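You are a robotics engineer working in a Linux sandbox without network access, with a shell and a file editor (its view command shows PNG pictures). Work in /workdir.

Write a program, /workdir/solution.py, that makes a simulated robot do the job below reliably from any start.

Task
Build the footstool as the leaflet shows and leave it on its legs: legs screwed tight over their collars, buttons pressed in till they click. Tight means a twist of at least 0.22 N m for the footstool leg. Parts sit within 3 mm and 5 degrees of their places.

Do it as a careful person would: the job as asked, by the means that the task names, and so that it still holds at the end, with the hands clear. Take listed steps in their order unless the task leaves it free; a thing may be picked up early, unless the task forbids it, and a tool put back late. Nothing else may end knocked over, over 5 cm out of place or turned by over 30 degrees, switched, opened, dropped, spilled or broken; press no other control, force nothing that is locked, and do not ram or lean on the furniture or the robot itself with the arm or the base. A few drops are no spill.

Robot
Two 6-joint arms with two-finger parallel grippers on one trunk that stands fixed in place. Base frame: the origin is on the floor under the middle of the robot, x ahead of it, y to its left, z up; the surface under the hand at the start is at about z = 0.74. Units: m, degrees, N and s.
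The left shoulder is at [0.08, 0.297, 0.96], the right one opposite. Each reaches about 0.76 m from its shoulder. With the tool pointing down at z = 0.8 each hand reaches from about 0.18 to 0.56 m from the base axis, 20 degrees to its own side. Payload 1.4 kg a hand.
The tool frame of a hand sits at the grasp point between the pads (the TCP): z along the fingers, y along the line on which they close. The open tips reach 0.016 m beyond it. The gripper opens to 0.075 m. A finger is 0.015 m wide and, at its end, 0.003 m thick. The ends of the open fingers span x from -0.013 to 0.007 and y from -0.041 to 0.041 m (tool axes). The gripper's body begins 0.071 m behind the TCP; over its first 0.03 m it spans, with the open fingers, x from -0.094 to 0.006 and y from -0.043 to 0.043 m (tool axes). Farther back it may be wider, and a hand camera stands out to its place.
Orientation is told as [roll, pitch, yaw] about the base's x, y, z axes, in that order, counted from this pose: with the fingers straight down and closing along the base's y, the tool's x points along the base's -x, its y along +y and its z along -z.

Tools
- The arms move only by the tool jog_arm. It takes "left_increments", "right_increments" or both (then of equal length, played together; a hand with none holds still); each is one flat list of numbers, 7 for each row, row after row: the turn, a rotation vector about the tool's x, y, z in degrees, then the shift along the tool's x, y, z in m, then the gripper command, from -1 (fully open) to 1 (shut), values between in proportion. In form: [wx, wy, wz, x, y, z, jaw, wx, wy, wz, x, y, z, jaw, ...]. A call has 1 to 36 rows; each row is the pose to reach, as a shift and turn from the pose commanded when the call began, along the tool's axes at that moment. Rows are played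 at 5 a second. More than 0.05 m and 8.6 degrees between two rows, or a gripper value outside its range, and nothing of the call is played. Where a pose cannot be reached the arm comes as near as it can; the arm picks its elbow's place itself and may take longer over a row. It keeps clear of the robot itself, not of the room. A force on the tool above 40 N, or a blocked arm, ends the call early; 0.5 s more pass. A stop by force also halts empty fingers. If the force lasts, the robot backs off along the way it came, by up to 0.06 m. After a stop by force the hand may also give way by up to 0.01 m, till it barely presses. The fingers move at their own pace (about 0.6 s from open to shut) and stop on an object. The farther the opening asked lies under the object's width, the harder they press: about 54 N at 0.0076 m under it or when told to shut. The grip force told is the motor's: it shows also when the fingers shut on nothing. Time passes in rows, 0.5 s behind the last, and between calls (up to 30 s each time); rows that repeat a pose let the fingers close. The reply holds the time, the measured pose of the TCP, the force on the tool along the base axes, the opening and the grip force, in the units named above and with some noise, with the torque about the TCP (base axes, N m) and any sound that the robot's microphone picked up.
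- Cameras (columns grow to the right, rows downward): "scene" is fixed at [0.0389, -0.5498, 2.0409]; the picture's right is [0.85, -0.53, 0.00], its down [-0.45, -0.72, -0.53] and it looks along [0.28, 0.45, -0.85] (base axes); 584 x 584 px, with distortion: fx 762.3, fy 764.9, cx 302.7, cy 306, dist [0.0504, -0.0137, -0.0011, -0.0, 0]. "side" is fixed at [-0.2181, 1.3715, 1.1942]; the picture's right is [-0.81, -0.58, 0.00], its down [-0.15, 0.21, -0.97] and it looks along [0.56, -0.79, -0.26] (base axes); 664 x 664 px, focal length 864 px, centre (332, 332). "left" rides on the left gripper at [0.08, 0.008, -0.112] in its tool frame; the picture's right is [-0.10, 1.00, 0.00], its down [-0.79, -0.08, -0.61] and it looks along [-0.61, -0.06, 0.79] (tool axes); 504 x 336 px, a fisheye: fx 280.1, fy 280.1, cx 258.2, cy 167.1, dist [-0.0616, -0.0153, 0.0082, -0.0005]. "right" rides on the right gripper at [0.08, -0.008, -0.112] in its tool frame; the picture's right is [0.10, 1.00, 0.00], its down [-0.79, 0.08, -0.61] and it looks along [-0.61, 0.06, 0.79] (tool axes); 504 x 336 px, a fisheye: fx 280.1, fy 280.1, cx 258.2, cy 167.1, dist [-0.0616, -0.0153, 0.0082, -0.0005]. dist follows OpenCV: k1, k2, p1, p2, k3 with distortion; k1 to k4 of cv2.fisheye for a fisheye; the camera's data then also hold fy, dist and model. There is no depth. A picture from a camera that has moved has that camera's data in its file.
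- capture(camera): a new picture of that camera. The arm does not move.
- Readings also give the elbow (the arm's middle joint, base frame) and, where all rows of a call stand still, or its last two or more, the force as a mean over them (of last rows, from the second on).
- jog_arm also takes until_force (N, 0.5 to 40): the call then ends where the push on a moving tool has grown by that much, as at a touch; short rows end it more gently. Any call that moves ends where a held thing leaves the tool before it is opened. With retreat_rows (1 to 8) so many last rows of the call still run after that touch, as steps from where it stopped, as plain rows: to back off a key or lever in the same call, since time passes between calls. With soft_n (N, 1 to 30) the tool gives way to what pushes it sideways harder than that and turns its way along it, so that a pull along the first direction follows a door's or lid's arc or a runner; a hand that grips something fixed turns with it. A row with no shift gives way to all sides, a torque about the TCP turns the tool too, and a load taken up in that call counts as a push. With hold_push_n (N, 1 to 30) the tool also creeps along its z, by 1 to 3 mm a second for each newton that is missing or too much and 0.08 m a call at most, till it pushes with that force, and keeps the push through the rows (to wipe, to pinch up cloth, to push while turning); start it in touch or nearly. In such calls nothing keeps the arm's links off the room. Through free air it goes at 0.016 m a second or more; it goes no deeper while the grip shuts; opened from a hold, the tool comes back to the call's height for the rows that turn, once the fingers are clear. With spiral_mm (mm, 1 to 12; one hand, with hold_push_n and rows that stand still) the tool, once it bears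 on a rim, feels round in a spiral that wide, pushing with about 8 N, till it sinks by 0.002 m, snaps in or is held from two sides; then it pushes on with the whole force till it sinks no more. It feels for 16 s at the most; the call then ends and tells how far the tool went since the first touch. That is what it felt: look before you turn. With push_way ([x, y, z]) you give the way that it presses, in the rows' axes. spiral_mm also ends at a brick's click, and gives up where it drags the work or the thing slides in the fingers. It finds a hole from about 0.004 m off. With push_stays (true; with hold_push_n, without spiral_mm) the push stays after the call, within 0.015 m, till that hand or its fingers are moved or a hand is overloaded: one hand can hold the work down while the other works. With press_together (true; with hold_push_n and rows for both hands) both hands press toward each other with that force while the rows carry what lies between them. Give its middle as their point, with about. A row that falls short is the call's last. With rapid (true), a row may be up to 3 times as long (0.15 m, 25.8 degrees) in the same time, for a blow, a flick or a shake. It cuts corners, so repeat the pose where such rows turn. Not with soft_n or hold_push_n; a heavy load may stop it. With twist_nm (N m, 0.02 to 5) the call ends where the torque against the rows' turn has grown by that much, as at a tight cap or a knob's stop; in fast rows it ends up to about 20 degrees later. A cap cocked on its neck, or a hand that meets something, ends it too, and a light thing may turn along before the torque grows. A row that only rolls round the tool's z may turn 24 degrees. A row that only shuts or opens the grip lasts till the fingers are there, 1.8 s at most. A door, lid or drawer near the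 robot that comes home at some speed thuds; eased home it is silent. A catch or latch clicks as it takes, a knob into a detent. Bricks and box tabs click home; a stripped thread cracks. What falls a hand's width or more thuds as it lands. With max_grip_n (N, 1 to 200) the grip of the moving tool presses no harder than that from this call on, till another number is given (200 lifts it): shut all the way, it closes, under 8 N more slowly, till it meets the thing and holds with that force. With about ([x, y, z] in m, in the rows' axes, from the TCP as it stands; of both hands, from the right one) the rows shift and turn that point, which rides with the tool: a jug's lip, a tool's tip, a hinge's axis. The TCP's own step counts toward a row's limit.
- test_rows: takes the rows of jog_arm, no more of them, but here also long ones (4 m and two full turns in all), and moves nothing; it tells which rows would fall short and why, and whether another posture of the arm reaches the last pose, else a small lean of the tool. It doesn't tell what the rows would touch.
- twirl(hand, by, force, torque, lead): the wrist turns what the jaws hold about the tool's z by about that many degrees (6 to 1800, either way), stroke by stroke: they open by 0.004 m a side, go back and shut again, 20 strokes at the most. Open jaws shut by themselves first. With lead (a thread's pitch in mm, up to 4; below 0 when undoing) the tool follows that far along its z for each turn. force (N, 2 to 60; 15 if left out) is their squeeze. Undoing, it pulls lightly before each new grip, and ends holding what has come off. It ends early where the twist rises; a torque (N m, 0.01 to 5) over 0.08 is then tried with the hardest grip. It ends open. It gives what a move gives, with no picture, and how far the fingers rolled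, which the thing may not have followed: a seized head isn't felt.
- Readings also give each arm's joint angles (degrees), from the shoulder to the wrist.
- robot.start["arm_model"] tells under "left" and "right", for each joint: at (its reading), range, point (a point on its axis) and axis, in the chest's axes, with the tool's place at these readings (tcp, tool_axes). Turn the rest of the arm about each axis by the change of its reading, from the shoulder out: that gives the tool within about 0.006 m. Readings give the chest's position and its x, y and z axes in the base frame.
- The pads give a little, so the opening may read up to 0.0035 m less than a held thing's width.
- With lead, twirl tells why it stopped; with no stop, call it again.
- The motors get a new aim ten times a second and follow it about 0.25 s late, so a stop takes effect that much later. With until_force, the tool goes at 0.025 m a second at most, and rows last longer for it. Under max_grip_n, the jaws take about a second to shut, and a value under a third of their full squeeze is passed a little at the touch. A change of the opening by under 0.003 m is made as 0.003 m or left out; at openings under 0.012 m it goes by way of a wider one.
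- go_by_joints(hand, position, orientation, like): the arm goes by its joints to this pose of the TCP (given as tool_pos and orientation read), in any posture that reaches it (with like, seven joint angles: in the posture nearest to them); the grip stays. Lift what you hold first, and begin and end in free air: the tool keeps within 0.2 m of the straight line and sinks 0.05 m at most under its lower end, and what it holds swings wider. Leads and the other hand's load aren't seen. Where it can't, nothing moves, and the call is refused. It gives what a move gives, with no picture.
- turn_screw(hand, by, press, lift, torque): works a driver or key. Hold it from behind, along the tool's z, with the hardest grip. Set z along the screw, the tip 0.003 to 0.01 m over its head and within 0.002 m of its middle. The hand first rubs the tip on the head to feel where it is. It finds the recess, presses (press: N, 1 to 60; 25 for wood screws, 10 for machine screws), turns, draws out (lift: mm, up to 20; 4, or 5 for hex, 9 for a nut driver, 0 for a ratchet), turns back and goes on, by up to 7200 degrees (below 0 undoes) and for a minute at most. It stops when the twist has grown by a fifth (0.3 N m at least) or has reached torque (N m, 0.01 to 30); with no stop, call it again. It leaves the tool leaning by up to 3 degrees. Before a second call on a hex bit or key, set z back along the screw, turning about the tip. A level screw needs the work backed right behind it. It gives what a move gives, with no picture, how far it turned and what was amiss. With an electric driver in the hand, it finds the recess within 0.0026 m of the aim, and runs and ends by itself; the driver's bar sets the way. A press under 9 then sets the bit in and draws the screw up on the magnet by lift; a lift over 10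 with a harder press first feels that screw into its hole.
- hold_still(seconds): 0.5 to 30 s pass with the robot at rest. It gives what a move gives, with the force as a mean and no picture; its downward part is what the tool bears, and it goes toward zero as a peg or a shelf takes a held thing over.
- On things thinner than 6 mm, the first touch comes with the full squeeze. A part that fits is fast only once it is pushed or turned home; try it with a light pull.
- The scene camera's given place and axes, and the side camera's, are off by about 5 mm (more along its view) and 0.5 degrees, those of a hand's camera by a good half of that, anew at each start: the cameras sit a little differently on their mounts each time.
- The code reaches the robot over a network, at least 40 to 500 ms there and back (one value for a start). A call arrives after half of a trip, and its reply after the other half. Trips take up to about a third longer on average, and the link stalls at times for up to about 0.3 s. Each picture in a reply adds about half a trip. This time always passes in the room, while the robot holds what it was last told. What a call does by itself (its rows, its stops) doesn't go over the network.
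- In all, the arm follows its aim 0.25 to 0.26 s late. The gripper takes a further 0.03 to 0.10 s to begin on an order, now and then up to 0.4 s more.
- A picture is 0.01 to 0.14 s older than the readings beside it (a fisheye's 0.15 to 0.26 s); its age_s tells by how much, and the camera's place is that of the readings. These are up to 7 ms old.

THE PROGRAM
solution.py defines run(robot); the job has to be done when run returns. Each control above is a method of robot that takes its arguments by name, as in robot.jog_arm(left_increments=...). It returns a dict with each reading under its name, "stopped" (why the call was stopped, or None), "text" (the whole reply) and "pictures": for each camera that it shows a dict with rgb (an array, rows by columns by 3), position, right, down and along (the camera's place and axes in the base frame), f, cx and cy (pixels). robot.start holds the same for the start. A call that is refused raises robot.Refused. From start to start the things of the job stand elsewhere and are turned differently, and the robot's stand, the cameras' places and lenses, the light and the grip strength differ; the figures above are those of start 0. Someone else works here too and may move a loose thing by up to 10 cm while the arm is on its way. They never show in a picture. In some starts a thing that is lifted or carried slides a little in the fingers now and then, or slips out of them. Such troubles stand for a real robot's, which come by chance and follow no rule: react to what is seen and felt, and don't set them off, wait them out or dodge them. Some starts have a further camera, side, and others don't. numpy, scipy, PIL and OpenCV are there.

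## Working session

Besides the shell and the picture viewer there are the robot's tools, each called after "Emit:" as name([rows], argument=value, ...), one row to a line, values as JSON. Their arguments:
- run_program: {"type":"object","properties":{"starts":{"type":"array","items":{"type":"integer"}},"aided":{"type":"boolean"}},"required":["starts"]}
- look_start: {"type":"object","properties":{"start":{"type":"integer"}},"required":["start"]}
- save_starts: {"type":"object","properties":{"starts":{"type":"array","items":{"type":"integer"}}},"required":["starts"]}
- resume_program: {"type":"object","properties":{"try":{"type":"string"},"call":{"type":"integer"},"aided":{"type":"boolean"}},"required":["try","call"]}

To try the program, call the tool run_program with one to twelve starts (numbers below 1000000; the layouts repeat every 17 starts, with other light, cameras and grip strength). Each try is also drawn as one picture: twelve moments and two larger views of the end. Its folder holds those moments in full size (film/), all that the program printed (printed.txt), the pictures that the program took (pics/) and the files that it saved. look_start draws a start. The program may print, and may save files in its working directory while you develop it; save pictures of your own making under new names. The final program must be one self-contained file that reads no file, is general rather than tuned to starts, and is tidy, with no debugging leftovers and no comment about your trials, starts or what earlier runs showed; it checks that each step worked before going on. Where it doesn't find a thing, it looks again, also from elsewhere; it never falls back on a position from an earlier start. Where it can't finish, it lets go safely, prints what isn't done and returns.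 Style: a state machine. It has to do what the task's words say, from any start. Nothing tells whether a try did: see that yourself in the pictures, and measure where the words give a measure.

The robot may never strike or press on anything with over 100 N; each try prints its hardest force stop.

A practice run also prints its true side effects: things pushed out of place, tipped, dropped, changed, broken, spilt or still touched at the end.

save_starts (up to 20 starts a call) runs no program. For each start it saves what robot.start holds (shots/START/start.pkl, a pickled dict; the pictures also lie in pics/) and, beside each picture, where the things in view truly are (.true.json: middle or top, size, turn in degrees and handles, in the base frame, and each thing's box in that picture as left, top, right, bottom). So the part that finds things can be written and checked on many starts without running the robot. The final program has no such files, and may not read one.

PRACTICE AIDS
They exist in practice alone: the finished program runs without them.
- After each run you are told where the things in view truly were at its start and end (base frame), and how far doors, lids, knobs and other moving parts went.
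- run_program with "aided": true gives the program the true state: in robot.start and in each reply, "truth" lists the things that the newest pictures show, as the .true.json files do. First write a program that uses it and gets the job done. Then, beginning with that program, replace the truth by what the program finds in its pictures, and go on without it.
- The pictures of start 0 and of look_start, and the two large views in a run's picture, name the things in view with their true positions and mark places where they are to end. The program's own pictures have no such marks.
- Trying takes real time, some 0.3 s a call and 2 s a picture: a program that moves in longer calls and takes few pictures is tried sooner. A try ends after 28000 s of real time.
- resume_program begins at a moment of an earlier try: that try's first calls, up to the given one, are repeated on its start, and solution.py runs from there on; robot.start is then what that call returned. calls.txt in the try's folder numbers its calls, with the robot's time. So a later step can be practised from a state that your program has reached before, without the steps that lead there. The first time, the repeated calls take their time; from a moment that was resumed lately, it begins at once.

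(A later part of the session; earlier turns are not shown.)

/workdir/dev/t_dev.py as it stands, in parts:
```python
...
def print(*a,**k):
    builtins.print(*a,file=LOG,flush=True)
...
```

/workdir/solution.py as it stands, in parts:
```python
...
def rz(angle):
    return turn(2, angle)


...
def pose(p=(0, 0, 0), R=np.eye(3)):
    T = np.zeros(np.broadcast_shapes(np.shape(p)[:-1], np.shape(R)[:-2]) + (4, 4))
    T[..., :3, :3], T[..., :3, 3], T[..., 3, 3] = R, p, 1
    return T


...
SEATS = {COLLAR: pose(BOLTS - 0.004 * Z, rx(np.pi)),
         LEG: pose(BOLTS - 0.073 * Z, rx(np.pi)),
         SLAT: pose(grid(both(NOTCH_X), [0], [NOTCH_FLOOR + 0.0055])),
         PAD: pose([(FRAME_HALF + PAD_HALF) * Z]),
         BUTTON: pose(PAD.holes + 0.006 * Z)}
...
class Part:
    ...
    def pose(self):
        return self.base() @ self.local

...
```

Emit:
run_program(starts=[100,101,102,103,104,105,106,107,108,109])

```text
start 100: the program ran to its end; ended at 2636 s after 1539 calls; force stops 0; side effects: none; picture: runs/043_start100/film.png
truly, at the start (base frame, m): footstool frame middle [0.538, 0.157, 0.762], turned 79.0 degrees; leg collar middle [0.352, 0.219, 0.744], turned -65.0 degrees; leg collar middle [0.264, -0.138, 0.744], turned -14.0 degrees; leg collar middle [0.536, -0.288, 0.744], turned -133.0 degrees; leg collar middle [0.46, -0.362, 0.744], turned -8.0 degrees; footstool slat middle [0.286, 0.225, 0.746], turned 1.0 degrees; footstool slat middle [0.3, 0.034, 0.746], turned 1.0 degrees; footstool pad middle [0.408, 0.501, 0.767], turned 81.0 degrees; footstool leg middle [0.518, -0.103, 0.805], turned 121.0 degrees; footstool leg middle [0.411, -0.424, 0.805], turned -81.0 degrees; footstool leg middle [0.639, -0.146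, 0.805], turned -7.0 degrees; footstool leg middle [0.51, -0.203, 0.805], turned -12.0 degrees; footstool button middle [0.275, -0.203, 0.751], turned 33.0 degrees; footstool button middle [0.449, -0.098, 0.751], turned -5.0 degrees; footstool button middle [0.399, -0.345, 0.751], turned 81.0 degrees; footstool button middle [0.28, -0.359, 0.751], turned -31.0 degrees
truly, at the end (base frame, m): footstool frame middle [0.471, 0.168, 0.88], turned 10.0 degrees; leg collar middle [0.341, 0.223, 0.874], turned -140.0 degrees; leg collar middle [0.573, 0.266, 0.874], turned 39.0 degrees; leg collar middle [0.601, 0.111, 0.874], turned -56.0 degrees; footstool slat middle [0.52, 0.177, 0.897], turned 10.0 degrees; footstool slat middle [0.422, 0.159, 0.897], turned 10.0 degrees; footstool pad middle [0.471, 0.168, 0.919], turned 10.0 degrees; footstool leg middle [0.573, 0.266, 0.805], turned -69.0 degrees; footstool leg middle [0.369, 0.07, 0.805], turned 105.0 degrees; footstool leg middle [0.601, 0.112, 0.805], turned -50.0 degrees; footstool leg middle [0.341, 0.223, 0.805], turned 75.0 degrees; footstool button middle [0.51, 0.134, 0.947], turned 87.0 degrees; footstool button middle [0.573, 0.146, 0.947], turned 22.0 degrees; footstool button middle [0.447, 0.123, 0.947], turned -72.0 degrees; footstool button middle [0.384, 0.112, 0.947], turned 115.0 degrees; footstool button middle [0.496, 0.213, 0.947], turned 108.0 degrees
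clear_bench: the left arm was stopped: stopped in row 5 (left hand): the held thing left the tool; the commanded pose is now the measured one
lost sight of the slat at [0.288, 0.224, 0.783]
lost sight of the slat at [0.298, 0.222, 0.746]
clear_bench: the slat at [0.298, 0.222, 0.746] is not where it should be
buttons: as it sits in the hand, the button at [0.376, -0.039, 0.791] cannot be brought to [0.495 0.215 0.954]
buttons: as it sits in the hand, the button at [0.334, -0.04, 0.791] cannot be brought to [0.369 0.192 0.954]
The footstool is built.

start 101: the program ran to its end; ended at 2627 s after 1355 calls; force stops 0; side effects: none; picture: runs/043_start101/film.png
truly, at the start (base frame, m): footstool frame middle [0.48, 0.225, 0.762], turned 1.0 degrees; leg collar middle [0.607, 0.043, 0.744], turned 124.0 degrees; leg collar middle [0.435, 0.086, 0.744], turned 2.0 degrees; leg collar middle [0.592, -0.112, 0.744], turned 116.0 degrees; leg collar middle [0.31, -0.234, 0.744], turned 91.0 degrees; footstool slat middle [0.373, 0.434, 0.746], turned -79.0 degrees; footstool slat middle [0.286, 0.188, 0.746], turned -9.0 degrees; footstool pad middle [0.404, 0.652, 0.767], turned 90.0 degrees; footstool leg middle [0.504, 0.027, 0.805], turned 33.0 degrees; footstool leg middle [0.598, -0.032, 0.805], turned -50.0 degrees; footstool leg middle [0.798, -0.086, 0.805], turned -41.0 degrees; footstool leg middle [0.508, -0.251, 0.805], turned -77.0 degrees; footstool button middle [0.267, 0.031, 0.751], turned -92.0 degrees; footstool button middle [0.613, -0.225, 0.751], turned -24.0 degrees; footstool button middle [0.52, -0.154, 0.751], turned 178.0 degrees; footstool button middle [0.508, -0.083, 0.751], turned -108.0 degrees
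truly, at the end (base frame, m): footstool frame middle [0.487, 0.363, 0.88], turned 34.0 degrees; leg collar middle [0.541, 0.493, 0.874], turned -105.0 degrees; leg collar middle [0.628, 0.364, 0.874], turned 2.0 degrees; leg collar middle [0.346, 0.362, 0.874], turned -128.0 degrees; leg collar middle [0.433, 0.232, 0.874], turned -116.0 degrees; footstool slat middle [0.528, 0.391, 0.897], turned -146.0 degrees; footstool slat middle [0.446, 0.335, 0.897], turned 34.0 degrees; footstool pad middle [0.487, 0.364, 0.919], turned 34.0 degrees; footstool leg middle [0.541, 0.494, 0.805], turned 59.0 degrees; footstool leg middle [0.346, 0.362, 0.805], turned 153.0 degrees; footstool leg middle [0.629, 0.364, 0.805], turned 25.0 degrees; footstool leg middle [0.433, 0.232, 0.805], turned 152.0 degrees; footstool button middle [0.544, 0.451, 0.947], turned 33.0 degrees; footstool button middle [0.438, 0.379, 0.947], turned -42.0 degrees; footstool button middle [0.491, 0.415, 0.947], turned 77.0 degrees; footstool button middle [0.536, 0.348, 0.947], turned -60.0 degrees
lost sight of the button at [0.58, 0.028, 0.758]
clear_bench: the button at [0.58, 0.028, 0.758] is not where it should be
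lost sight of the button at [0.363, 0.103, 0.754]
buttons: the button at [0.363, 0.103, 0.754] did not stay where it was put
The footstool is built.

start 102: the program ran to its end; ended at 2463 s after 1411 calls; force stops 0; side effects: none; picture: runs/043_start102/film.png
truly, at the start (base frame, m): footstool frame middle [0.456, 0.343, 0.762], turned -91.0 degrees; leg collar middle [0.611, 0.11, 0.744], turned -1.0 degrees; leg collar middle [0.661, -0.061, 0.744], turned 50.0 degrees; leg collar middle [0.5, 0.032, 0.744], turned -95.0 degrees; leg collar middle [0.681, 0.077, 0.744], turned 32.0 degrees; footstool slat middle [0.284, 0.518, 0.746], turned 0.0 degrees; footstool slat middle [0.303, 0.245, 0.746], turned -178.0 degrees; footstool pad middle [0.493, 0.625, 0.767], turned 2.0 degrees; footstool leg middle [0.621, 0.389, 0.805], turned 129.0 degrees; footstool leg middle [0.694, -0.149, 0.805], turned -124.0 degrees; footstool leg middle [0.254, 0.033, 0.805], turned 136.0 degrees; footstool leg middle [0.656, 0.216, 0.805], turned -62.0 degrees; footstool button middle [0.47, -0.09, 0.751], turned 74.0 degrees; footstool button middle [0.418, -0.139, 0.751], turned 122.0 degrees; footstool button middle [0.507, 0.166, 0.751], turned -121.0 degrees; footstool button middle [0.451, 0.148, 0.751], turned 149.0 degrees
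truly, at the end (base frame, m): footstool frame middle [0.54, 0.329, 0.88], turned -60.0 degrees; leg collar middle [0.414, 0.391, 0.874], turned -179.0 degrees; leg collar middle [0.667, 0.267, 0.874], turned 116.0 degrees; leg collar middle [0.533, 0.187, 0.874], turned -70.0 degrees; leg collar middle [0.548, 0.469, 0.874], turned 58.0 degrees; footstool slat middle [0.565, 0.285, 0.897], turned -59.0 degrees; footstool slat middle [0.516, 0.372, 0.897], turned -60.0 degrees; footstool pad middle [0.54, 0.329, 0.919], turned -60.0 degrees; footstool leg middle [0.413, 0.391, 0.805], turned 108.0 degrees; footstool leg middle [0.667, 0.266, 0.805], turned -134.0 degrees; footstool leg middle [0.548, 0.47, 0.805], turned 15.0 degrees; footstool leg middle [0.533, 0.187, 0.805], turned -63.0 degrees; footstool button middle [0.554, 0.226, 0.947], turned 104.0 degrees; footstool button middle [0.489, 0.336, 0.947], turned -177.0 degrees; footstool button middle [0.559, 0.377, 0.947], turned -1.0 degrees; footstool button middle [0.457, 0.392, 0.947], turned -44.0 degrees
lost sight of the slat at [0.283, 0.519, 0.746]
clear_bench: the slat at [0.283, 0.519, 0.746] is not where it should be
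legs: the leg at [0.341, 0.424, 0.87] has slid far in the fingers
turn_over: the left arm was stopped: stopped in row 7 (left hand): the held thing left the tool; the commanded pose is now the measured one
lost sight of the stool at [0.478, 0.353, 0.971]
The footstool is built.

start 103: the program ran to its end; ended at 2699 s after 1562 calls; force stops 0; side effects: none; picture: runs/043_start103/film.png
truly, at the start (base frame, m): footstool frame middle [0.472, 0.217, 0.762], turned 81.0 degrees; leg collar middle [0.449, -0.173, 0.744], turned -176.0 degrees; leg collar middle [0.473, -0.036, 0.744], turned 10.0 degrees; leg collar middle [0.506, -0.313, 0.744], turned 70.0 degrees; leg collar middle [0.226, -0.024, 0.744], turned 70.0 degrees; footstool slat middle [0.248, 0.305, 0.746], turned 159.0 degrees; footstool slat middle [0.255, 0.122, 0.746], turned 4.0 degrees; footstool pad middle [0.41, 0.593, 0.767], turned -93.0 degrees; footstool leg middle [0.501, -0.241, 0.805], turned -52.0 degrees; footstool leg middle [0.553, 0.024, 0.805], turned -103.0 degrees; footstool leg middle [0.552, -0.123, 0.805], turned 89.0 degrees; footstool leg middle [0.628, -0.189, 0.805], turned 89.0 degrees; footstool button middle [0.316, 0.107, 0.751], turned 38.0 degrees; footstool button middle [0.311, -0.299, 0.751], turned -86.0 degrees; footstool button middle [0.685, -0.197, 0.751], turned 143.0 degrees; footstool button middle [0.573, -0.037, 0.751], turned 45.0 degrees
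truly, at the end (base frame, m): footstool frame middle [0.469, 0.191, 0.88], turned -169.0 degrees; leg collar middle [0.571, 0.29, 0.874], turned 52.0 degrees; leg collar middle [0.599, 0.136, 0.874], turned -104.0 degrees; leg collar middle [0.338, 0.245, 0.874], turned 90.0 degrees; leg collar middle [0.367, 0.092, 0.874], turned 91.0 degrees; footstool slat middle [0.518, 0.2, 0.897], turned 11.0 degrees; footstool slat middle [0.419, 0.181, 0.897], turned 11.0 degrees; footstool pad middle [0.469, 0.191, 0.919], turned -169.0 degrees; footstool leg middle [0.57, 0.29, 0.805], turned -73.0 degrees; footstool leg middle [0.367, 0.092, 0.805], turned -12.0 degrees; footstool leg middle [0.599, 0.136, 0.805], turned 175.0 degrees; footstool leg middle [0.338, 0.245, 0.805], turned 111.0 degrees; footstool button middle [0.43, 0.224, 0.947], turned 43.0 degrees; footstool button middle [0.382, 0.134, 0.947], turned 45.0 degrees; footstool button middle [0.493, 0.236, 0.947], turned 91.0 degrees; footstool button middle [0.57, 0.17, 0.947], turned 56.0 degrees
legs: the leg at [0.267, 0.087, 0.863] does not go in
The footstool is built.

start 104: the program ran to its end; ended at 2834 s after 1491 calls; force stops 0; side effects: none; picture: runs/043_start104/film.png
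truly, at the start (base frame, m): footstool frame middle [0.502, 0.331, 0.762], turned -88.0 degrees; leg collar middle [0.562, 0.114, 0.744], turned 60.0 degrees; leg collar middle [0.634, -0.108, 0.744], turned -139.0 degrees; leg collar middle [0.548, 0.01, 0.744], turned -95.0 degrees; leg collar middle [0.478, -0.202, 0.744], turned -83.0 degrees; footstool slat middle [0.358, 0.414, 0.746], turned 0.0 degrees; footstool slat middle [0.347, 0.225, 0.746], turned -1.0 degrees; footstool pad middle [0.458, 0.718, 0.767], turned 108.0 degrees; footstool leg middle [0.321, 0.005, 0.805], turned 125.0 degrees; footstool leg middle [0.674, 0.387, 0.805], turned 1.0 degrees; footstool leg middle [0.677, 0.078, 0.805], turned 12.0 degrees; footstool leg middle [0.514, -0.121, 0.805], turned 96.0 degrees; footstool button middle [0.434, 0.14, 0.751], turned 24.0 degrees; footstool button middle [0.543, -0.19, 0.751], turned -179.0 degrees; footstool button middle [0.488, -0.191, 0.759], turned -101.0 degrees; footstool button middle [0.491, 0.021, 0.751], turned -43.0 degrees
truly, at the end (base frame, m): footstool frame middle [0.509, 0.338, 0.88], turned 48.0 degrees; leg collar middle [0.487, 0.198, 0.874], turned -132.0 degrees; leg collar middle [0.372, 0.304, 0.874], turned 21.0 degrees; leg collar middle [0.646, 0.372, 0.874], turned 37.0 degrees; leg collar middle [0.532, 0.477, 0.874], turned -19.0 degrees; footstool slat middle [0.475, 0.301, 0.897], turned 47.0 degrees; footstool slat middle [0.543, 0.375, 0.897], turned 47.0 degrees; footstool pad middle [0.509, 0.338, 0.919], turned 48.0 degrees; footstool leg middle [0.372, 0.303, 0.805], turned 144.0 degrees; footstool leg middle [0.487, 0.198, 0.805], turned -17.0 degrees; footstool leg middle [0.647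, 0.372, 0.805], turned 9.0 degrees; footstool leg middle [0.531, 0.477, 0.805], turned -172.0 degrees; footstool button middle [0.544, 0.436, 0.947], turned -28.0 degrees; footstool button middle [0.458, 0.342, 0.947], turned -164.0 degrees; footstool button middle [0.415, 0.294, 0.947], turned -41.0 degrees; footstool button middle [0.604, 0.382, 0.947], turned -11.0 degrees
legs: the leg at [0.483, 0.196, 0.877] has slid far in the fingers
lost sight of the leg at [0.541, 0.094, 0.805]
recover: the leg at [0.541, 0.094, 0.805] did not stay where it was put
The footstool is built.

start 105: the program ran to its end; ended at 2238 s after 1290 calls; force stops 0; side effects: none; picture: runs/043_start105/film.png
truly, at the start (base frame, m): footstool frame middle [0.413, 0.092, 0.762], turned -102.0 degrees; leg collar middle [0.434, -0.151, 0.744], turned 96.0 degrees; leg collar middle [0.624, -0.458, 0.744], turned 63.0 degrees; leg collar middle [0.429, -0.343, 0.744], turned 77.0 degrees; leg collar middle [0.24, -0.422, 0.744], turned 128.0 degrees; footstool slat middle [0.23, 0.155, 0.746], turned -4.0 degrees; footstool slat middle [0.221, -0.099, 0.746], turned 7.0 degrees; footstool pad middle [0.382, 0.45, 0.767], turned -121.0 degrees; footstool leg middle [0.594, 0.069, 0.805], turned -76.0 degrees; footstool leg middle [0.521, -0.163, 0.805], turned 76.0 degrees; footstool leg middle [0.515, -0.474, 0.805], turned 15.0 degrees; footstool leg middle [0.691, -0.228, 0.805], turned -131.0 degrees; footstool button middle [0.382, -0.447, 0.751], turned 166.0 degrees; footstool button middle [0.586, -0.333, 0.751], turned -124.0 degrees; footstool button middle [0.41, -0.247, 0.751], turned -148.0 degrees; footstool button middle [0.321, -0.115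, 0.751], turned -9.0 degrees
truly, at the end (base frame, m): footstool frame middle [0.4, -0.022, 0.88], turned 169.0 degrees; leg collar middle [0.3, 0.077, 0.874], turned -47.0 degrees; leg collar middle [0.531, 0.033, 0.874], turned -101.0 degrees; leg collar middle [0.27, -0.077, 0.874], turned -131.0 degrees; footstool slat middle [0.351, -0.012, 0.897], turned -11.0 degrees; footstool slat middle [0.449, -0.031, 0.897], turned 169.0 degrees; footstool pad middle [0.4, -0.022, 0.919], turned 169.0 degrees; footstool leg middle [0.531, 0.033, 0.805], turned 139.0 degrees; footstool leg middle [0.299, 0.077, 0.805], turned -33.0 degrees; footstool leg middle [0.502, -0.12, 0.805], turned -31.0 degrees; footstool leg middle [0.27, -0.076, 0.805], turned 98.0 degrees; footstool button middle [0.299, -0.043, 0.947], turned -115.0 degrees; footstool button middle [0.424, -0.067, 0.947], turned -89.0 degrees; footstool button middle [0.502, 0.0, 0.947], turned -174.0 degrees; footstool button middle [0.361, -0.055, 0.947], turned -53.0 degrees; footstool button middle [0.376, 0.023, 0.947], turned 131.0 degrees
collars: the right arm was stopped: stopped in row 5 (right hand): the held thing left the tool; the commanded pose is now the measured one
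lost sight of the collar at [0.242, -0.426, 0.781]
The footstool is built.

start 106: the program ran to its end; ended at 2789 s after 1571 calls; force stops 0; side effects: none; picture: runs/043_start106/film.png
truly, at the start (base frame, m): footstool frame middle [0.417, 0.108, 0.762], turned -89.0 degrees; leg collar middle [0.608, -0.17, 0.744], turned 99.0 degrees; leg collar middle [0.514, -0.345, 0.744], turned -102.0 degrees; leg collar middle [0.479, -0.082, 0.744], turned 128.0 degrees; leg collar middle [0.538, -0.161, 0.744], turned 1.0 degrees; footstool slat middle [0.262, 0.204, 0.746], turned 170.0 degrees; footstool slat middle [0.252, 0.005, 0.746], turned -8.0 degrees; footstool pad middle [0.451, 0.505, 0.767], turned 70.0 degrees; footstool leg middle [0.572, 0.04, 0.805], turned 50.0 degrees; footstool leg middle [0.61, -0.258, 0.805], turned -80.0 degrees; footstool leg middle [0.273, -0.386, 0.805], turned -100.0 degrees; footstool leg middle [0.535, -0.243, 0.805], turned 103.0 degrees; footstool button middle [0.484, -0.204, 0.751], turned -2.0 degrees; footstool button middle [0.399, -0.336, 0.751], turned 153.0 degrees; footstool button middle [0.232, -0.226, 0.751], turned -67.0 degrees; footstool button middle [0.436, -0.152, 0.751], turned -21.0 degrees
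truly, at the end (base frame, m): footstool frame middle [0.495, 0.168, 0.88], turned 11.0 degrees; leg collar middle [0.594, 0.269, 0.874], turned 168.0 degrees; leg collar middle [0.364, 0.221, 0.874], turned -36.0 degrees; leg collar middle [0.626, 0.115, 0.874], turned 145.0 degrees; leg collar middle [0.395, 0.068, 0.874], turned -137.0 degrees; footstool slat middle [0.544, 0.178, 0.897], turned 12.0 degrees; footstool slat middle [0.446, 0.158, 0.897], turned 11.0 degrees; footstool pad middle [0.495, 0.168, 0.919], turned 12.0 degrees; footstool leg middle [0.395, 0.068, 0.805], turned -162.0 degrees; footstool leg middle [0.364, 0.221, 0.805], turned -143.0 degrees; footstool leg middle [0.595, 0.268, 0.805], turned -85.0 degrees; footstool leg middle [0.626, 0.115, 0.805], turned 130.0 degrees; footstool button middle [0.581, 0.226, 0.947], turned 56.0 degrees; footstool button middle [0.472, 0.122, 0.947], turned 45.0 degrees; footstool button middle [0.518, 0.214, 0.947], turned 172.0 degrees; footstool button middle [0.597, 0.148, 0.947], turned 5.0 degrees
lost sight of the button at [0.419, -0.41, 0.758]
buttons: the button at [0.419, -0.41, 0.758] is not where it should be
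buttons: something lies in the way of the button at [0.41, -0.393, 0.765]
lost sight of the button at [0.276, 0.02, 0.754]
buttons: the button at [0.276, 0.02, 0.754] did not stay where it was put
lost sight of the button at [0.284, 0.014, 0.753]
buttons: the fingers missed the button at [0.284, 0.014, 0.753]
The footstool is built.

start 107: the program ran to its end; ended at 2826 s after 1520 calls; force stops 1, the hardest at 40 N; side effects: none; picture: runs/043_start107/film.png
truly, at the start (base frame, m): footstool frame middle [0.448, 0.149, 0.762], turned 17.0 degrees; leg collar middle [0.432, -0.216, 0.744], turned 172.0 degrees; leg collar middle [0.486, -0.05, 0.744], turned 3.0 degrees; leg collar middle [0.51, -0.236, 0.744], turned 65.0 degrees; leg collar middle [0.552, -0.324, 0.744], turned 3.0 degrees; footstool slat middle [0.244, 0.198, 0.746], turned 0.0 degrees; footstool slat middle [0.233, 0.002, 0.746], turned -4.0 degrees; footstool pad middle [0.356, 0.473, 0.767], turned -1.0 degrees; footstool leg middle [0.343, -0.044, 0.805], turned -177.0 degrees; footstool leg middle [0.681, -0.193, 0.805], turned -139.0 degrees; footstool leg middle [0.509, -0.423, 0.805], turned 29.0 degrees; footstool leg middle [0.34, -0.364, 0.805], turned 129.0 degrees; footstool button middle [0.479, -0.16, 0.751], turned 30.0 degrees; footstool button middle [0.438, -0.419, 0.751], turned 76.0 degrees; footstool button middle [0.395, -0.023, 0.751], turned -94.0 degrees; footstool button middle [0.594, -0.031, 0.751], turned -148.0 degrees
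truly, at the end (base frame, m): footstool frame middle [0.474, 0.119, 0.88], turned -176.0 degrees; leg collar middle [0.351, 0.189, 0.874], turned -78.0 degrees; leg collar middle [0.362, 0.032, 0.874], turned -177.0 degrees; leg collar middle [0.596, 0.049, 0.874], turned 90.0 degrees; leg collar middle [0.587, 0.204, 0.874], turned 136.0 degrees; footstool slat middle [0.424, 0.116, 0.897], turned 4.0 degrees; footstool slat middle [0.524, 0.122, 0.897], turned -176.0 degrees; footstool pad middle [0.474, 0.119, 0.919], turned 4.0 degrees; footstool leg middle [0.597, 0.049, 0.805], turned 89.0 degrees; footstool leg middle [0.362, 0.033, 0.805], turned -86.0 degrees; footstool leg middle [0.351, 0.188, 0.805], turned -49.0 degrees; footstool leg middle [0.587, 0.204, 0.805], turned 51.0 degrees; footstool button middle [0.567, 0.165, 0.947], turned 64.0 degrees; footstool button middle [0.376, 0.152, 0.947], turned 124.0 degrees; footstool button middle [0.509, 0.081, 0.947], turned 20.0 degrees; footstool button middle [0.381, 0.072, 0.947], turned 150.0 degrees
legs: the left arm was stopped: stopped in row 6 (left hand): the force on the tool passed its limit at 40 N (the readings are from after the stop); the commanded pose is now the measured one
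turn_over: the left arm was stopped: stopped in row 10 (left hand): the held thing left the tool; the commanded pose is now the measured one
lost sight of the stool at [0.411, 0.065, 0.922]
The footstool is built.

start 108: the program ran to its end; ended at 2381 s after 1355 calls; force stops 0; side effects: none; picture: runs/043_start108/film.png
truly, at the start (base frame, m): footstool frame middle [0.432, 0.046, 0.762], turned -92.0 degrees; leg collar middle [0.598, -0.004, 0.744], turned 67.0 degrees; leg collar middle [0.376, -0.163, 0.744], turned -115.0 degrees; leg collar middle [0.225, -0.23, 0.744], turned 43.0 degrees; leg collar middle [0.56, -0.502, 0.744], turned -92.0 degrees; footstool slat middle [0.235, 0.105, 0.746], turned -22.0 degrees; footstool slat middle [0.288, -0.076, 0.746], turned -2.0 degrees; footstool pad middle [0.387, 0.375, 0.767], turned -79.0 degrees; footstool leg middle [0.502, -0.189, 0.805], turned 4.0 degrees; footstool leg middle [0.385, -0.501, 0.805], turned 150.0 degrees; footstool leg middle [0.604, -0.18, 0.805], turned -3.0 degrees; footstool leg middle [0.229, -0.404, 0.805], turned 1.0 degrees; footstool button middle [0.573, -0.302, 0.751], turned 66.0 degrees; footstool button middle [0.532, -0.379, 0.751], turned 138.0 degrees; footstool button middle [0.643, -0.268, 0.751], turned 73.0 degrees; footstool button middle [0.437, -0.238, 0.751], turned 159.0 degrees
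truly, at the end (base frame, m): footstool frame middle [0.384, -0.035, 0.88], turned -88.0 degrees; leg collar middle [0.312, -0.157, 0.874], turned 116.0 degrees; leg collar middle [0.302, 0.08, 0.874], turned -109.0 degrees; leg collar middle [0.468, -0.15, 0.874], turned 34.0 degrees; leg collar middle [0.457, 0.086, 0.874], turned -160.0 degrees; footstool slat middle [0.383, 0.015, 0.897], turned -88.0 degrees; footstool slat middle [0.386, -0.085, 0.897], turned 92.0 degrees; footstool pad middle [0.384, -0.036, 0.919], turned -88.0 degrees; footstool leg middle [0.302, 0.08, 0.805], turned 129.0 degrees; footstool leg middle [0.467, -0.15, 0.805], turned -77.0 degrees; footstool leg middle [0.311, -0.156, 0.805], turned 152.0 degrees; footstool leg middle [0.458, 0.086, 0.805], turned 147.0 degrees; footstool button middle [0.348, -0.133, 0.947], turned -13.0 degrees; footstool button middle [0.428, -0.13, 0.947], turned 170.0 degrees; footstool button middle [0.343, -0.005, 0.947], turned 119.0 degrees; footstool button middle [0.423, -0.002, 0.947], turned -167.0 degrees
lost sight of the button at [0.573, -0.303, 0.758]
buttons: the button at [0.573, -0.303, 0.758] is not where it should be
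The footstool is built.

start 109: the program ran to its end; ended at 2421 s after 1531 calls; force stops 0; side effects: none; picture: runs/043_start109/film.png
truly, at the start (base frame, m): footstool frame middle [0.465, 0.224, 0.762], turned -96.0 degrees; leg collar middle [0.512, 0.014, 0.744], turned -113.0 degrees; leg collar middle [0.703, -0.186, 0.744], turned 172.0 degrees; leg collar middle [0.499, -0.113, 0.744], turned -120.0 degrees; leg collar middle [0.491, -0.193, 0.744], turned -85.0 degrees; footstool slat middle [0.3, 0.32, 0.746], turned 0.0 degrees; footstool slat middle [0.305, 0.097, 0.746], turned 5.0 degrees; footstool pad middle [0.446, 0.599, 0.767], turned -112.0 degrees; footstool leg middle [0.602, -0.103, 0.805], turned 123.0 degrees; footstool leg middle [0.503, -0.297, 0.805], turned -44.0 degrees; footstool leg middle [0.642, -0.281, 0.805], turned 173.0 degrees; footstool leg middle [0.551, -0.233, 0.805], turned -98.0 degrees; footstool button middle [0.493, -0.109, 0.759], turned -87.0 degrees; footstool button middle [0.24, 0.227, 0.751], turned -20.0 degrees; footstool button middle [0.591, -0.014, 0.751], turned 20.0 degrees; footstool button middle [0.255, -0.122, 0.751], turned 1.0 degrees
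truly, at the end (base frame, m): footstool frame middle [0.51, 0.263, 0.88], turned 38.0 degrees; leg collar middle [0.652, 0.276, 0.874], turned 46.0 degrees; leg collar middle [0.369, 0.251, 0.874], turned -30.0 degrees; leg collar middle [0.466, 0.129, 0.874], turned 9.0 degrees; leg collar middle [0.554, 0.398, 0.874], turned -19.0 degrees; footstool slat middle [0.549, 0.294, 0.897], turned -142.0 degrees; footstool slat middle [0.471, 0.232, 0.897], turned 39.0 degrees; footstool pad middle [0.51, 0.264, 0.919], turned -142.0 degrees; footstool leg middle [0.651, 0.275, 0.805], turned 150.0 degrees; footstool leg middle [0.554, 0.398, 0.805], turned -73.0 degrees; footstool leg middle [0.369, 0.251, 0.805], turned 58.0 degrees; footstool leg middle [0.466, 0.129, 0.805], turned -51.0 degrees; footstool button middle [0.46, 0.173, 0.947], turned -112.0 degrees; footstool button middle [0.511, 0.315, 0.947], turned -133.0 degrees; footstool button middle [0.61, 0.292, 0.947], turned 44.0 degrees; footstool button middle [0.51, 0.213, 0.947], turned 54.0 degrees
lost sight of the button at [0.361, -0.27, 0.753]
buttons: the fingers missed the button at [0.361, -0.27, 0.753]
The footstool is built.
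```

```bash
cd /workdir; cp solution.py dev/solution_043.py; ls runs/043_start100 runs/043_start100/film | head -40; ls runs/043_start100/pics | tail -4; python - <<'E'
import cv2,numpy as np
ims=[]
for k in range(100,110):
    i=cv2.imread(f'/workdir/runs/043_start{k}/film.png'); h=i.shape[0]
    i=i[int(h*.6):,120:520].copy(); cv2.putText(i,str(k),(4,20),0,.7,(0,0,255),2); ims.append(i)
cv2.imwrite('/workdir/view/ends.png',np.vstack([np.hstack(ims[:5]),np.hstack(ims[5:])]))
E
```

```text
runs/043_start100:
calls.txt
film
film.png
pics
printed.txt
solution.py

runs/043_start100/film:
00_0s.png
01_53s.png
02_119s.png
03_255s.png
04_396s.png
05_612s.png
06_842s.png
07_1039s.png
08_1281s.png
09_1774s.png
10_2180s.png
11_2636s.png
984_left.json
984_left.png
989_left.json
989_left.png
```

View /workdir/view/ends.png

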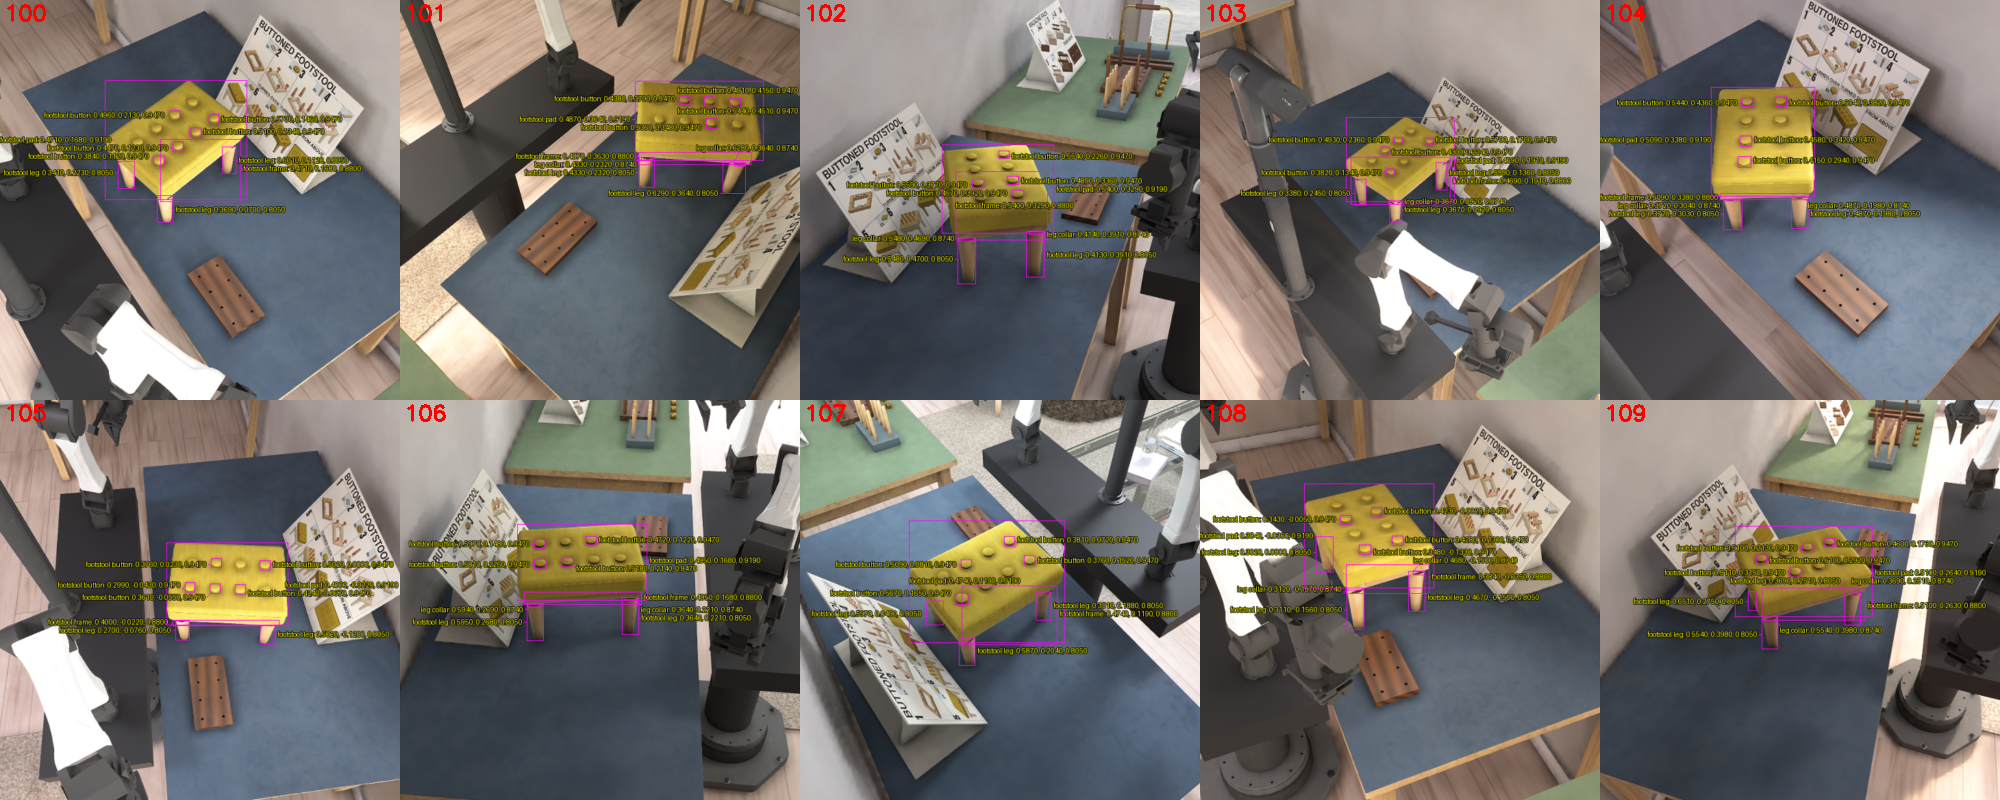

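```bash
cd /workdir; cmp solution.py runs/043_start100/solution.py && echo same; python - <<'E'
import numpy as np, solution as s
# true end positions as told by the run: frame (x,y,yaw), pad, slats, legs, buttons
D={100:((.471,.168,10),(.471,.168,10),[(.52,.177,10),(.422,.159,10)],[(.573,.266),(.369,.07),(.601,.112),(.341,.223)],[(.51,.134),(.573,.146),(.447,.123),(.384,.112),(.496,.213)]),
101:((.487,.363,34),(.487,.364,34),[(.528,.391,-146),(.446,.335,34)],[(.541,.494),(.346,.362),(.629,.364),(.433,.232)],[(.544,.451),(.438,.379),(.491,.415),(.536,.348)]),
102:((.54,.329,-60),(.54,.329,-60),[(.565,.285,-59),(.516,.372,-60)],[(.413,.391),(.667,.266),(.548,.47),(.533,.187)],[(.554,.226),(.489,.336),(.559,.377),(.457,.392)]),
103:((.469,.191,-169),(.469,.191,-169),[(.518,.2,11),(.419,.181,11)],[(.57,.29),(.367,.092),(.599,.136),(.338,.245)],[(.43,.224),(.382,.134),(.493,.236),(.57,.17)]),
104:((.509,.338,48),(.509,.338,48),[(.475,.301,47),(.543,.375,47)],[(.372,.303),(.487,.198),(.647,.372),(.531,.477)],[(.544,.436),(.458,.342),(.415,.294),(.604,.382)]),
105:((.4,-.022,169),(.4,-.022,169),[(.351,-.012,-11),(.449,-.031,169)],[(.531,.033),(.299,.077),(.502,-.12),(.27,-.076)],[(.299,-.043),(.424,-.067),(.502,0),(.361,-.055),(.376,.023)]),
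106:((.495,.168,11),(.495,.168,12),[(.544,.178,12),(.446,.158,11)],[(.395,.068),(.364,.221),(.595,.268),(.626,.115)],[(.581,.226),(.472,.122),(.518,.214),(.597,.148)]),
107:((.474,.119,-176),(.474,.119,4),[(.424,.116,4),(.524,.122,-176)],[(.597,.049),(.362,.033),(.351,.188),(.587,.204)],[(.567,.165),(.376,.152),(.509,.081),(.381,.072)]),
108:((.384,-.035,-88),(.384,-.036,-88),[(.383,.015,-88),(.386,-.085,92)],[(.302,.08),(.467,-.15),(.311,-.156),(.458,.086)],[(.348,-.133),(.428,-.13),(.343,-.005),(.423,-.002)]),
109:((.51,.263,38),(.51,.264,-142),[(.549,.294,-142),(.471,.232,39)],[(.651,.275),(.554,.398),(.369,.251),(.466,.129)],[(.46,.173),(.511,.315),(.61,.292),(.51,.213)])}
for k,(f,p,sl,lg,bt) in D.items():
    F=s.pose([*f[:2],0],s.rz(f[2]*s.DEG)); P=s.pose([*p[:2],0],s.rz(p[2]*s.DEG))
    off=lambda B,shape,pts:max(min(np.hypot(*((B@T)[:2,3]-q[:2])) for T in s.SEATS[shape]) for q in pts)*1000
    print(k,'mm: pad %.1f slats %.1f legs %.1f buttons %.1f'%(off(F,s.PAD,[p]),off(F,s.SLAT,sl),off(F,s.LEG,lg),off(P,s.BUTTON,bt)),'deg',max(abs((q[2]-f[2]+90)%180-90) for q in sl+[p]))
E
```

```text
same
100 mm: pad 0.0 slats 0.4 legs 1.3 buttons 1.6 deg 0
101 mm: pad 1.0 slats 0.5 legs 0.6 buttons 0.7 deg 0
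102 mm: pad 0.0 slats 1.0 legs 1.7 buttons 1.2 deg 1
103 mm: pad 0.0 slats 1.0 legs 1.2 buttons 1.3 deg 0
104 mm: pad 0.0 slats 0.6 legs 1.8 buttons 1.6 deg 1
105 mm: pad 0.0 slats 0.5 legs 1.5 buttons 1.3 deg 0
106 mm: pad 0.0 slats 0.5 legs 1.3 buttons 1.5 deg 1
107 mm: pad 0.0 slats 0.5 legs 1.3 buttons 1.0 deg 0
108 mm: pad 1.0 slats 0.7 legs 1.0 buttons 0.9 deg 0
109 mm: pad 1.0 slats 0.5 legs 1.3 buttons 1.0 deg 1
```

```bash
cd /workdir; python - <<'E'
import cv2,numpy as np,glob
C={100:(175,140),101:(298,122),102:(197,190),103:(200,160),104:(162,142),105:(228,183),106:(182,165),107:(185,180),108:(165,135),109:(220,170)}
ims=[]
for k,(x,y) in C.items():
    i=cv2.imread(sorted(glob.glob(f'runs/043_start{k}/film/*.png'))[-1]); z=i.shape[1]/400
    c=cv2.getRectSubPix(i,(int(170*z),)*2,(x*z,y*z)); c=cv2.resize(c,(380,380),interpolation=cv2.INTER_CUBIC)
    cv2.putText(c,str(k),(4,20),0,.7,(0,0,255),2); ims.append(c)
cv2.imwrite('view/ends2.png',np.vstack([np.hstack(ims[:5]),np.hstack(ims[5:])]))
E
```

```text
(no output)
```

View /workdir/view/ends2.png

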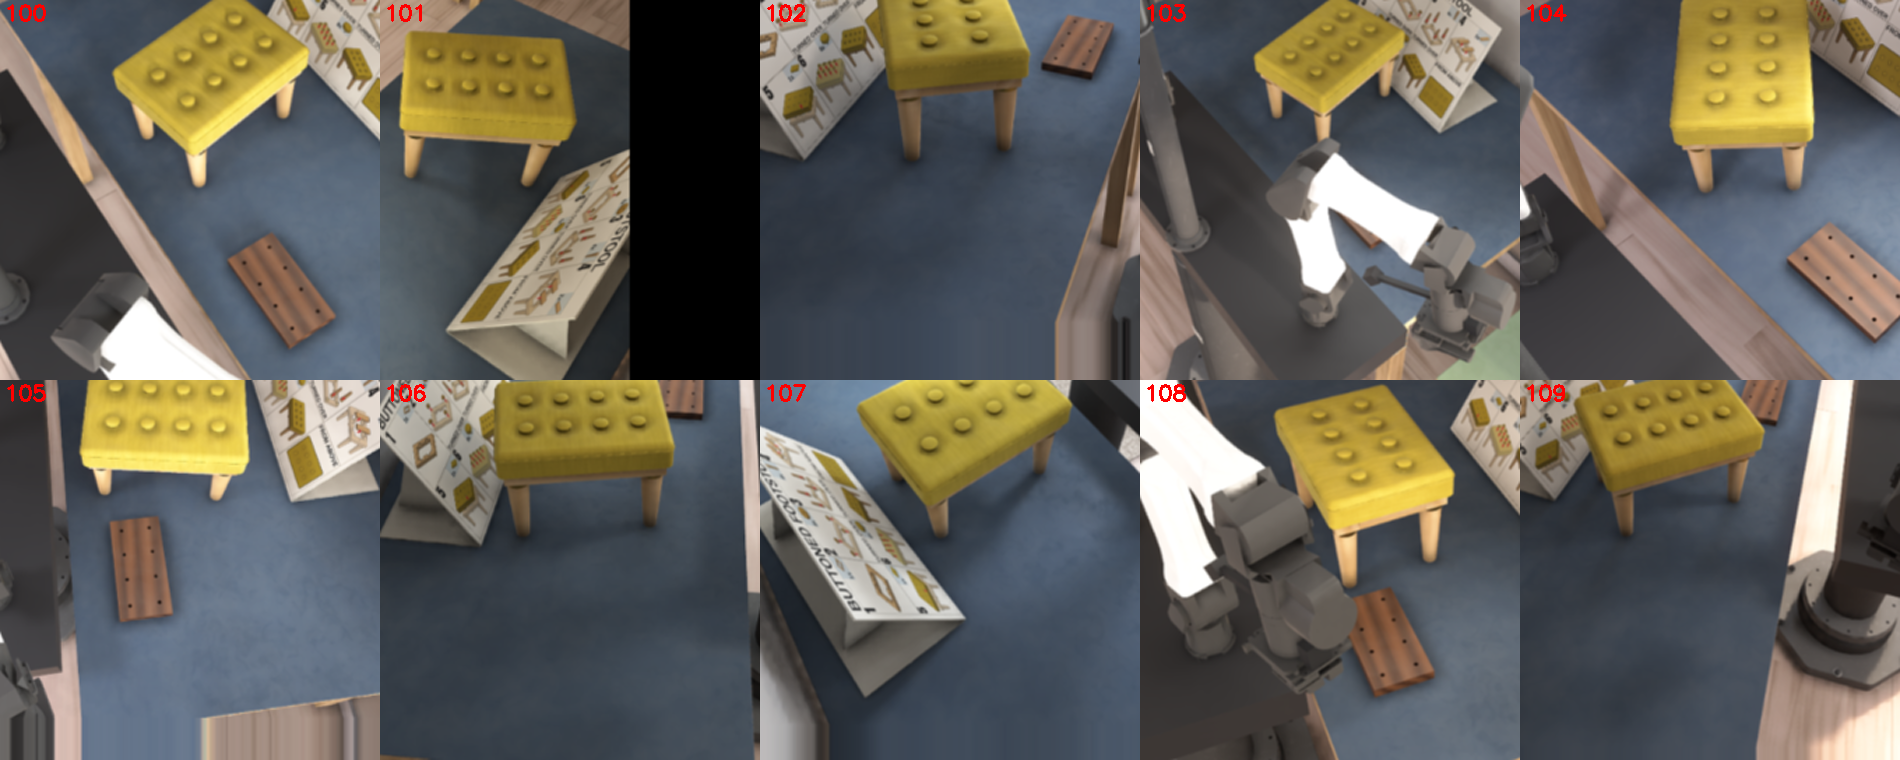

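```bash
cd /workdir; python - <<'E'
import cv2,numpy as np,glob
ims=[cv2.imread(sorted(glob.glob(f'runs/043_start{k}/film/*.png'))[-1]) for k in (102,107)]
ims=[cv2.resize(i[i.shape[0]//5:i.shape[0]*3//4,i.shape[1]//4:i.shape[1]*3//4],(640,440),interpolation=cv2.INTER_CUBIC) for i in ims]
cv2.imwrite('view/ends3.png',np.hstack(ims))
E
cmp solution.py runs/043_start109/solution.py && echo unchanged
```

```text
unchanged
```

View /workdir/view/ends3.png

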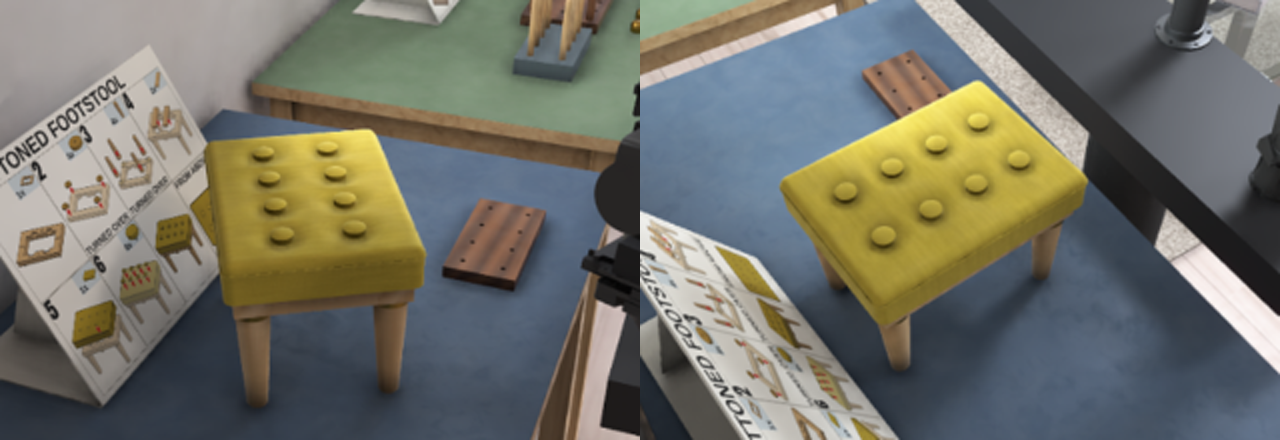

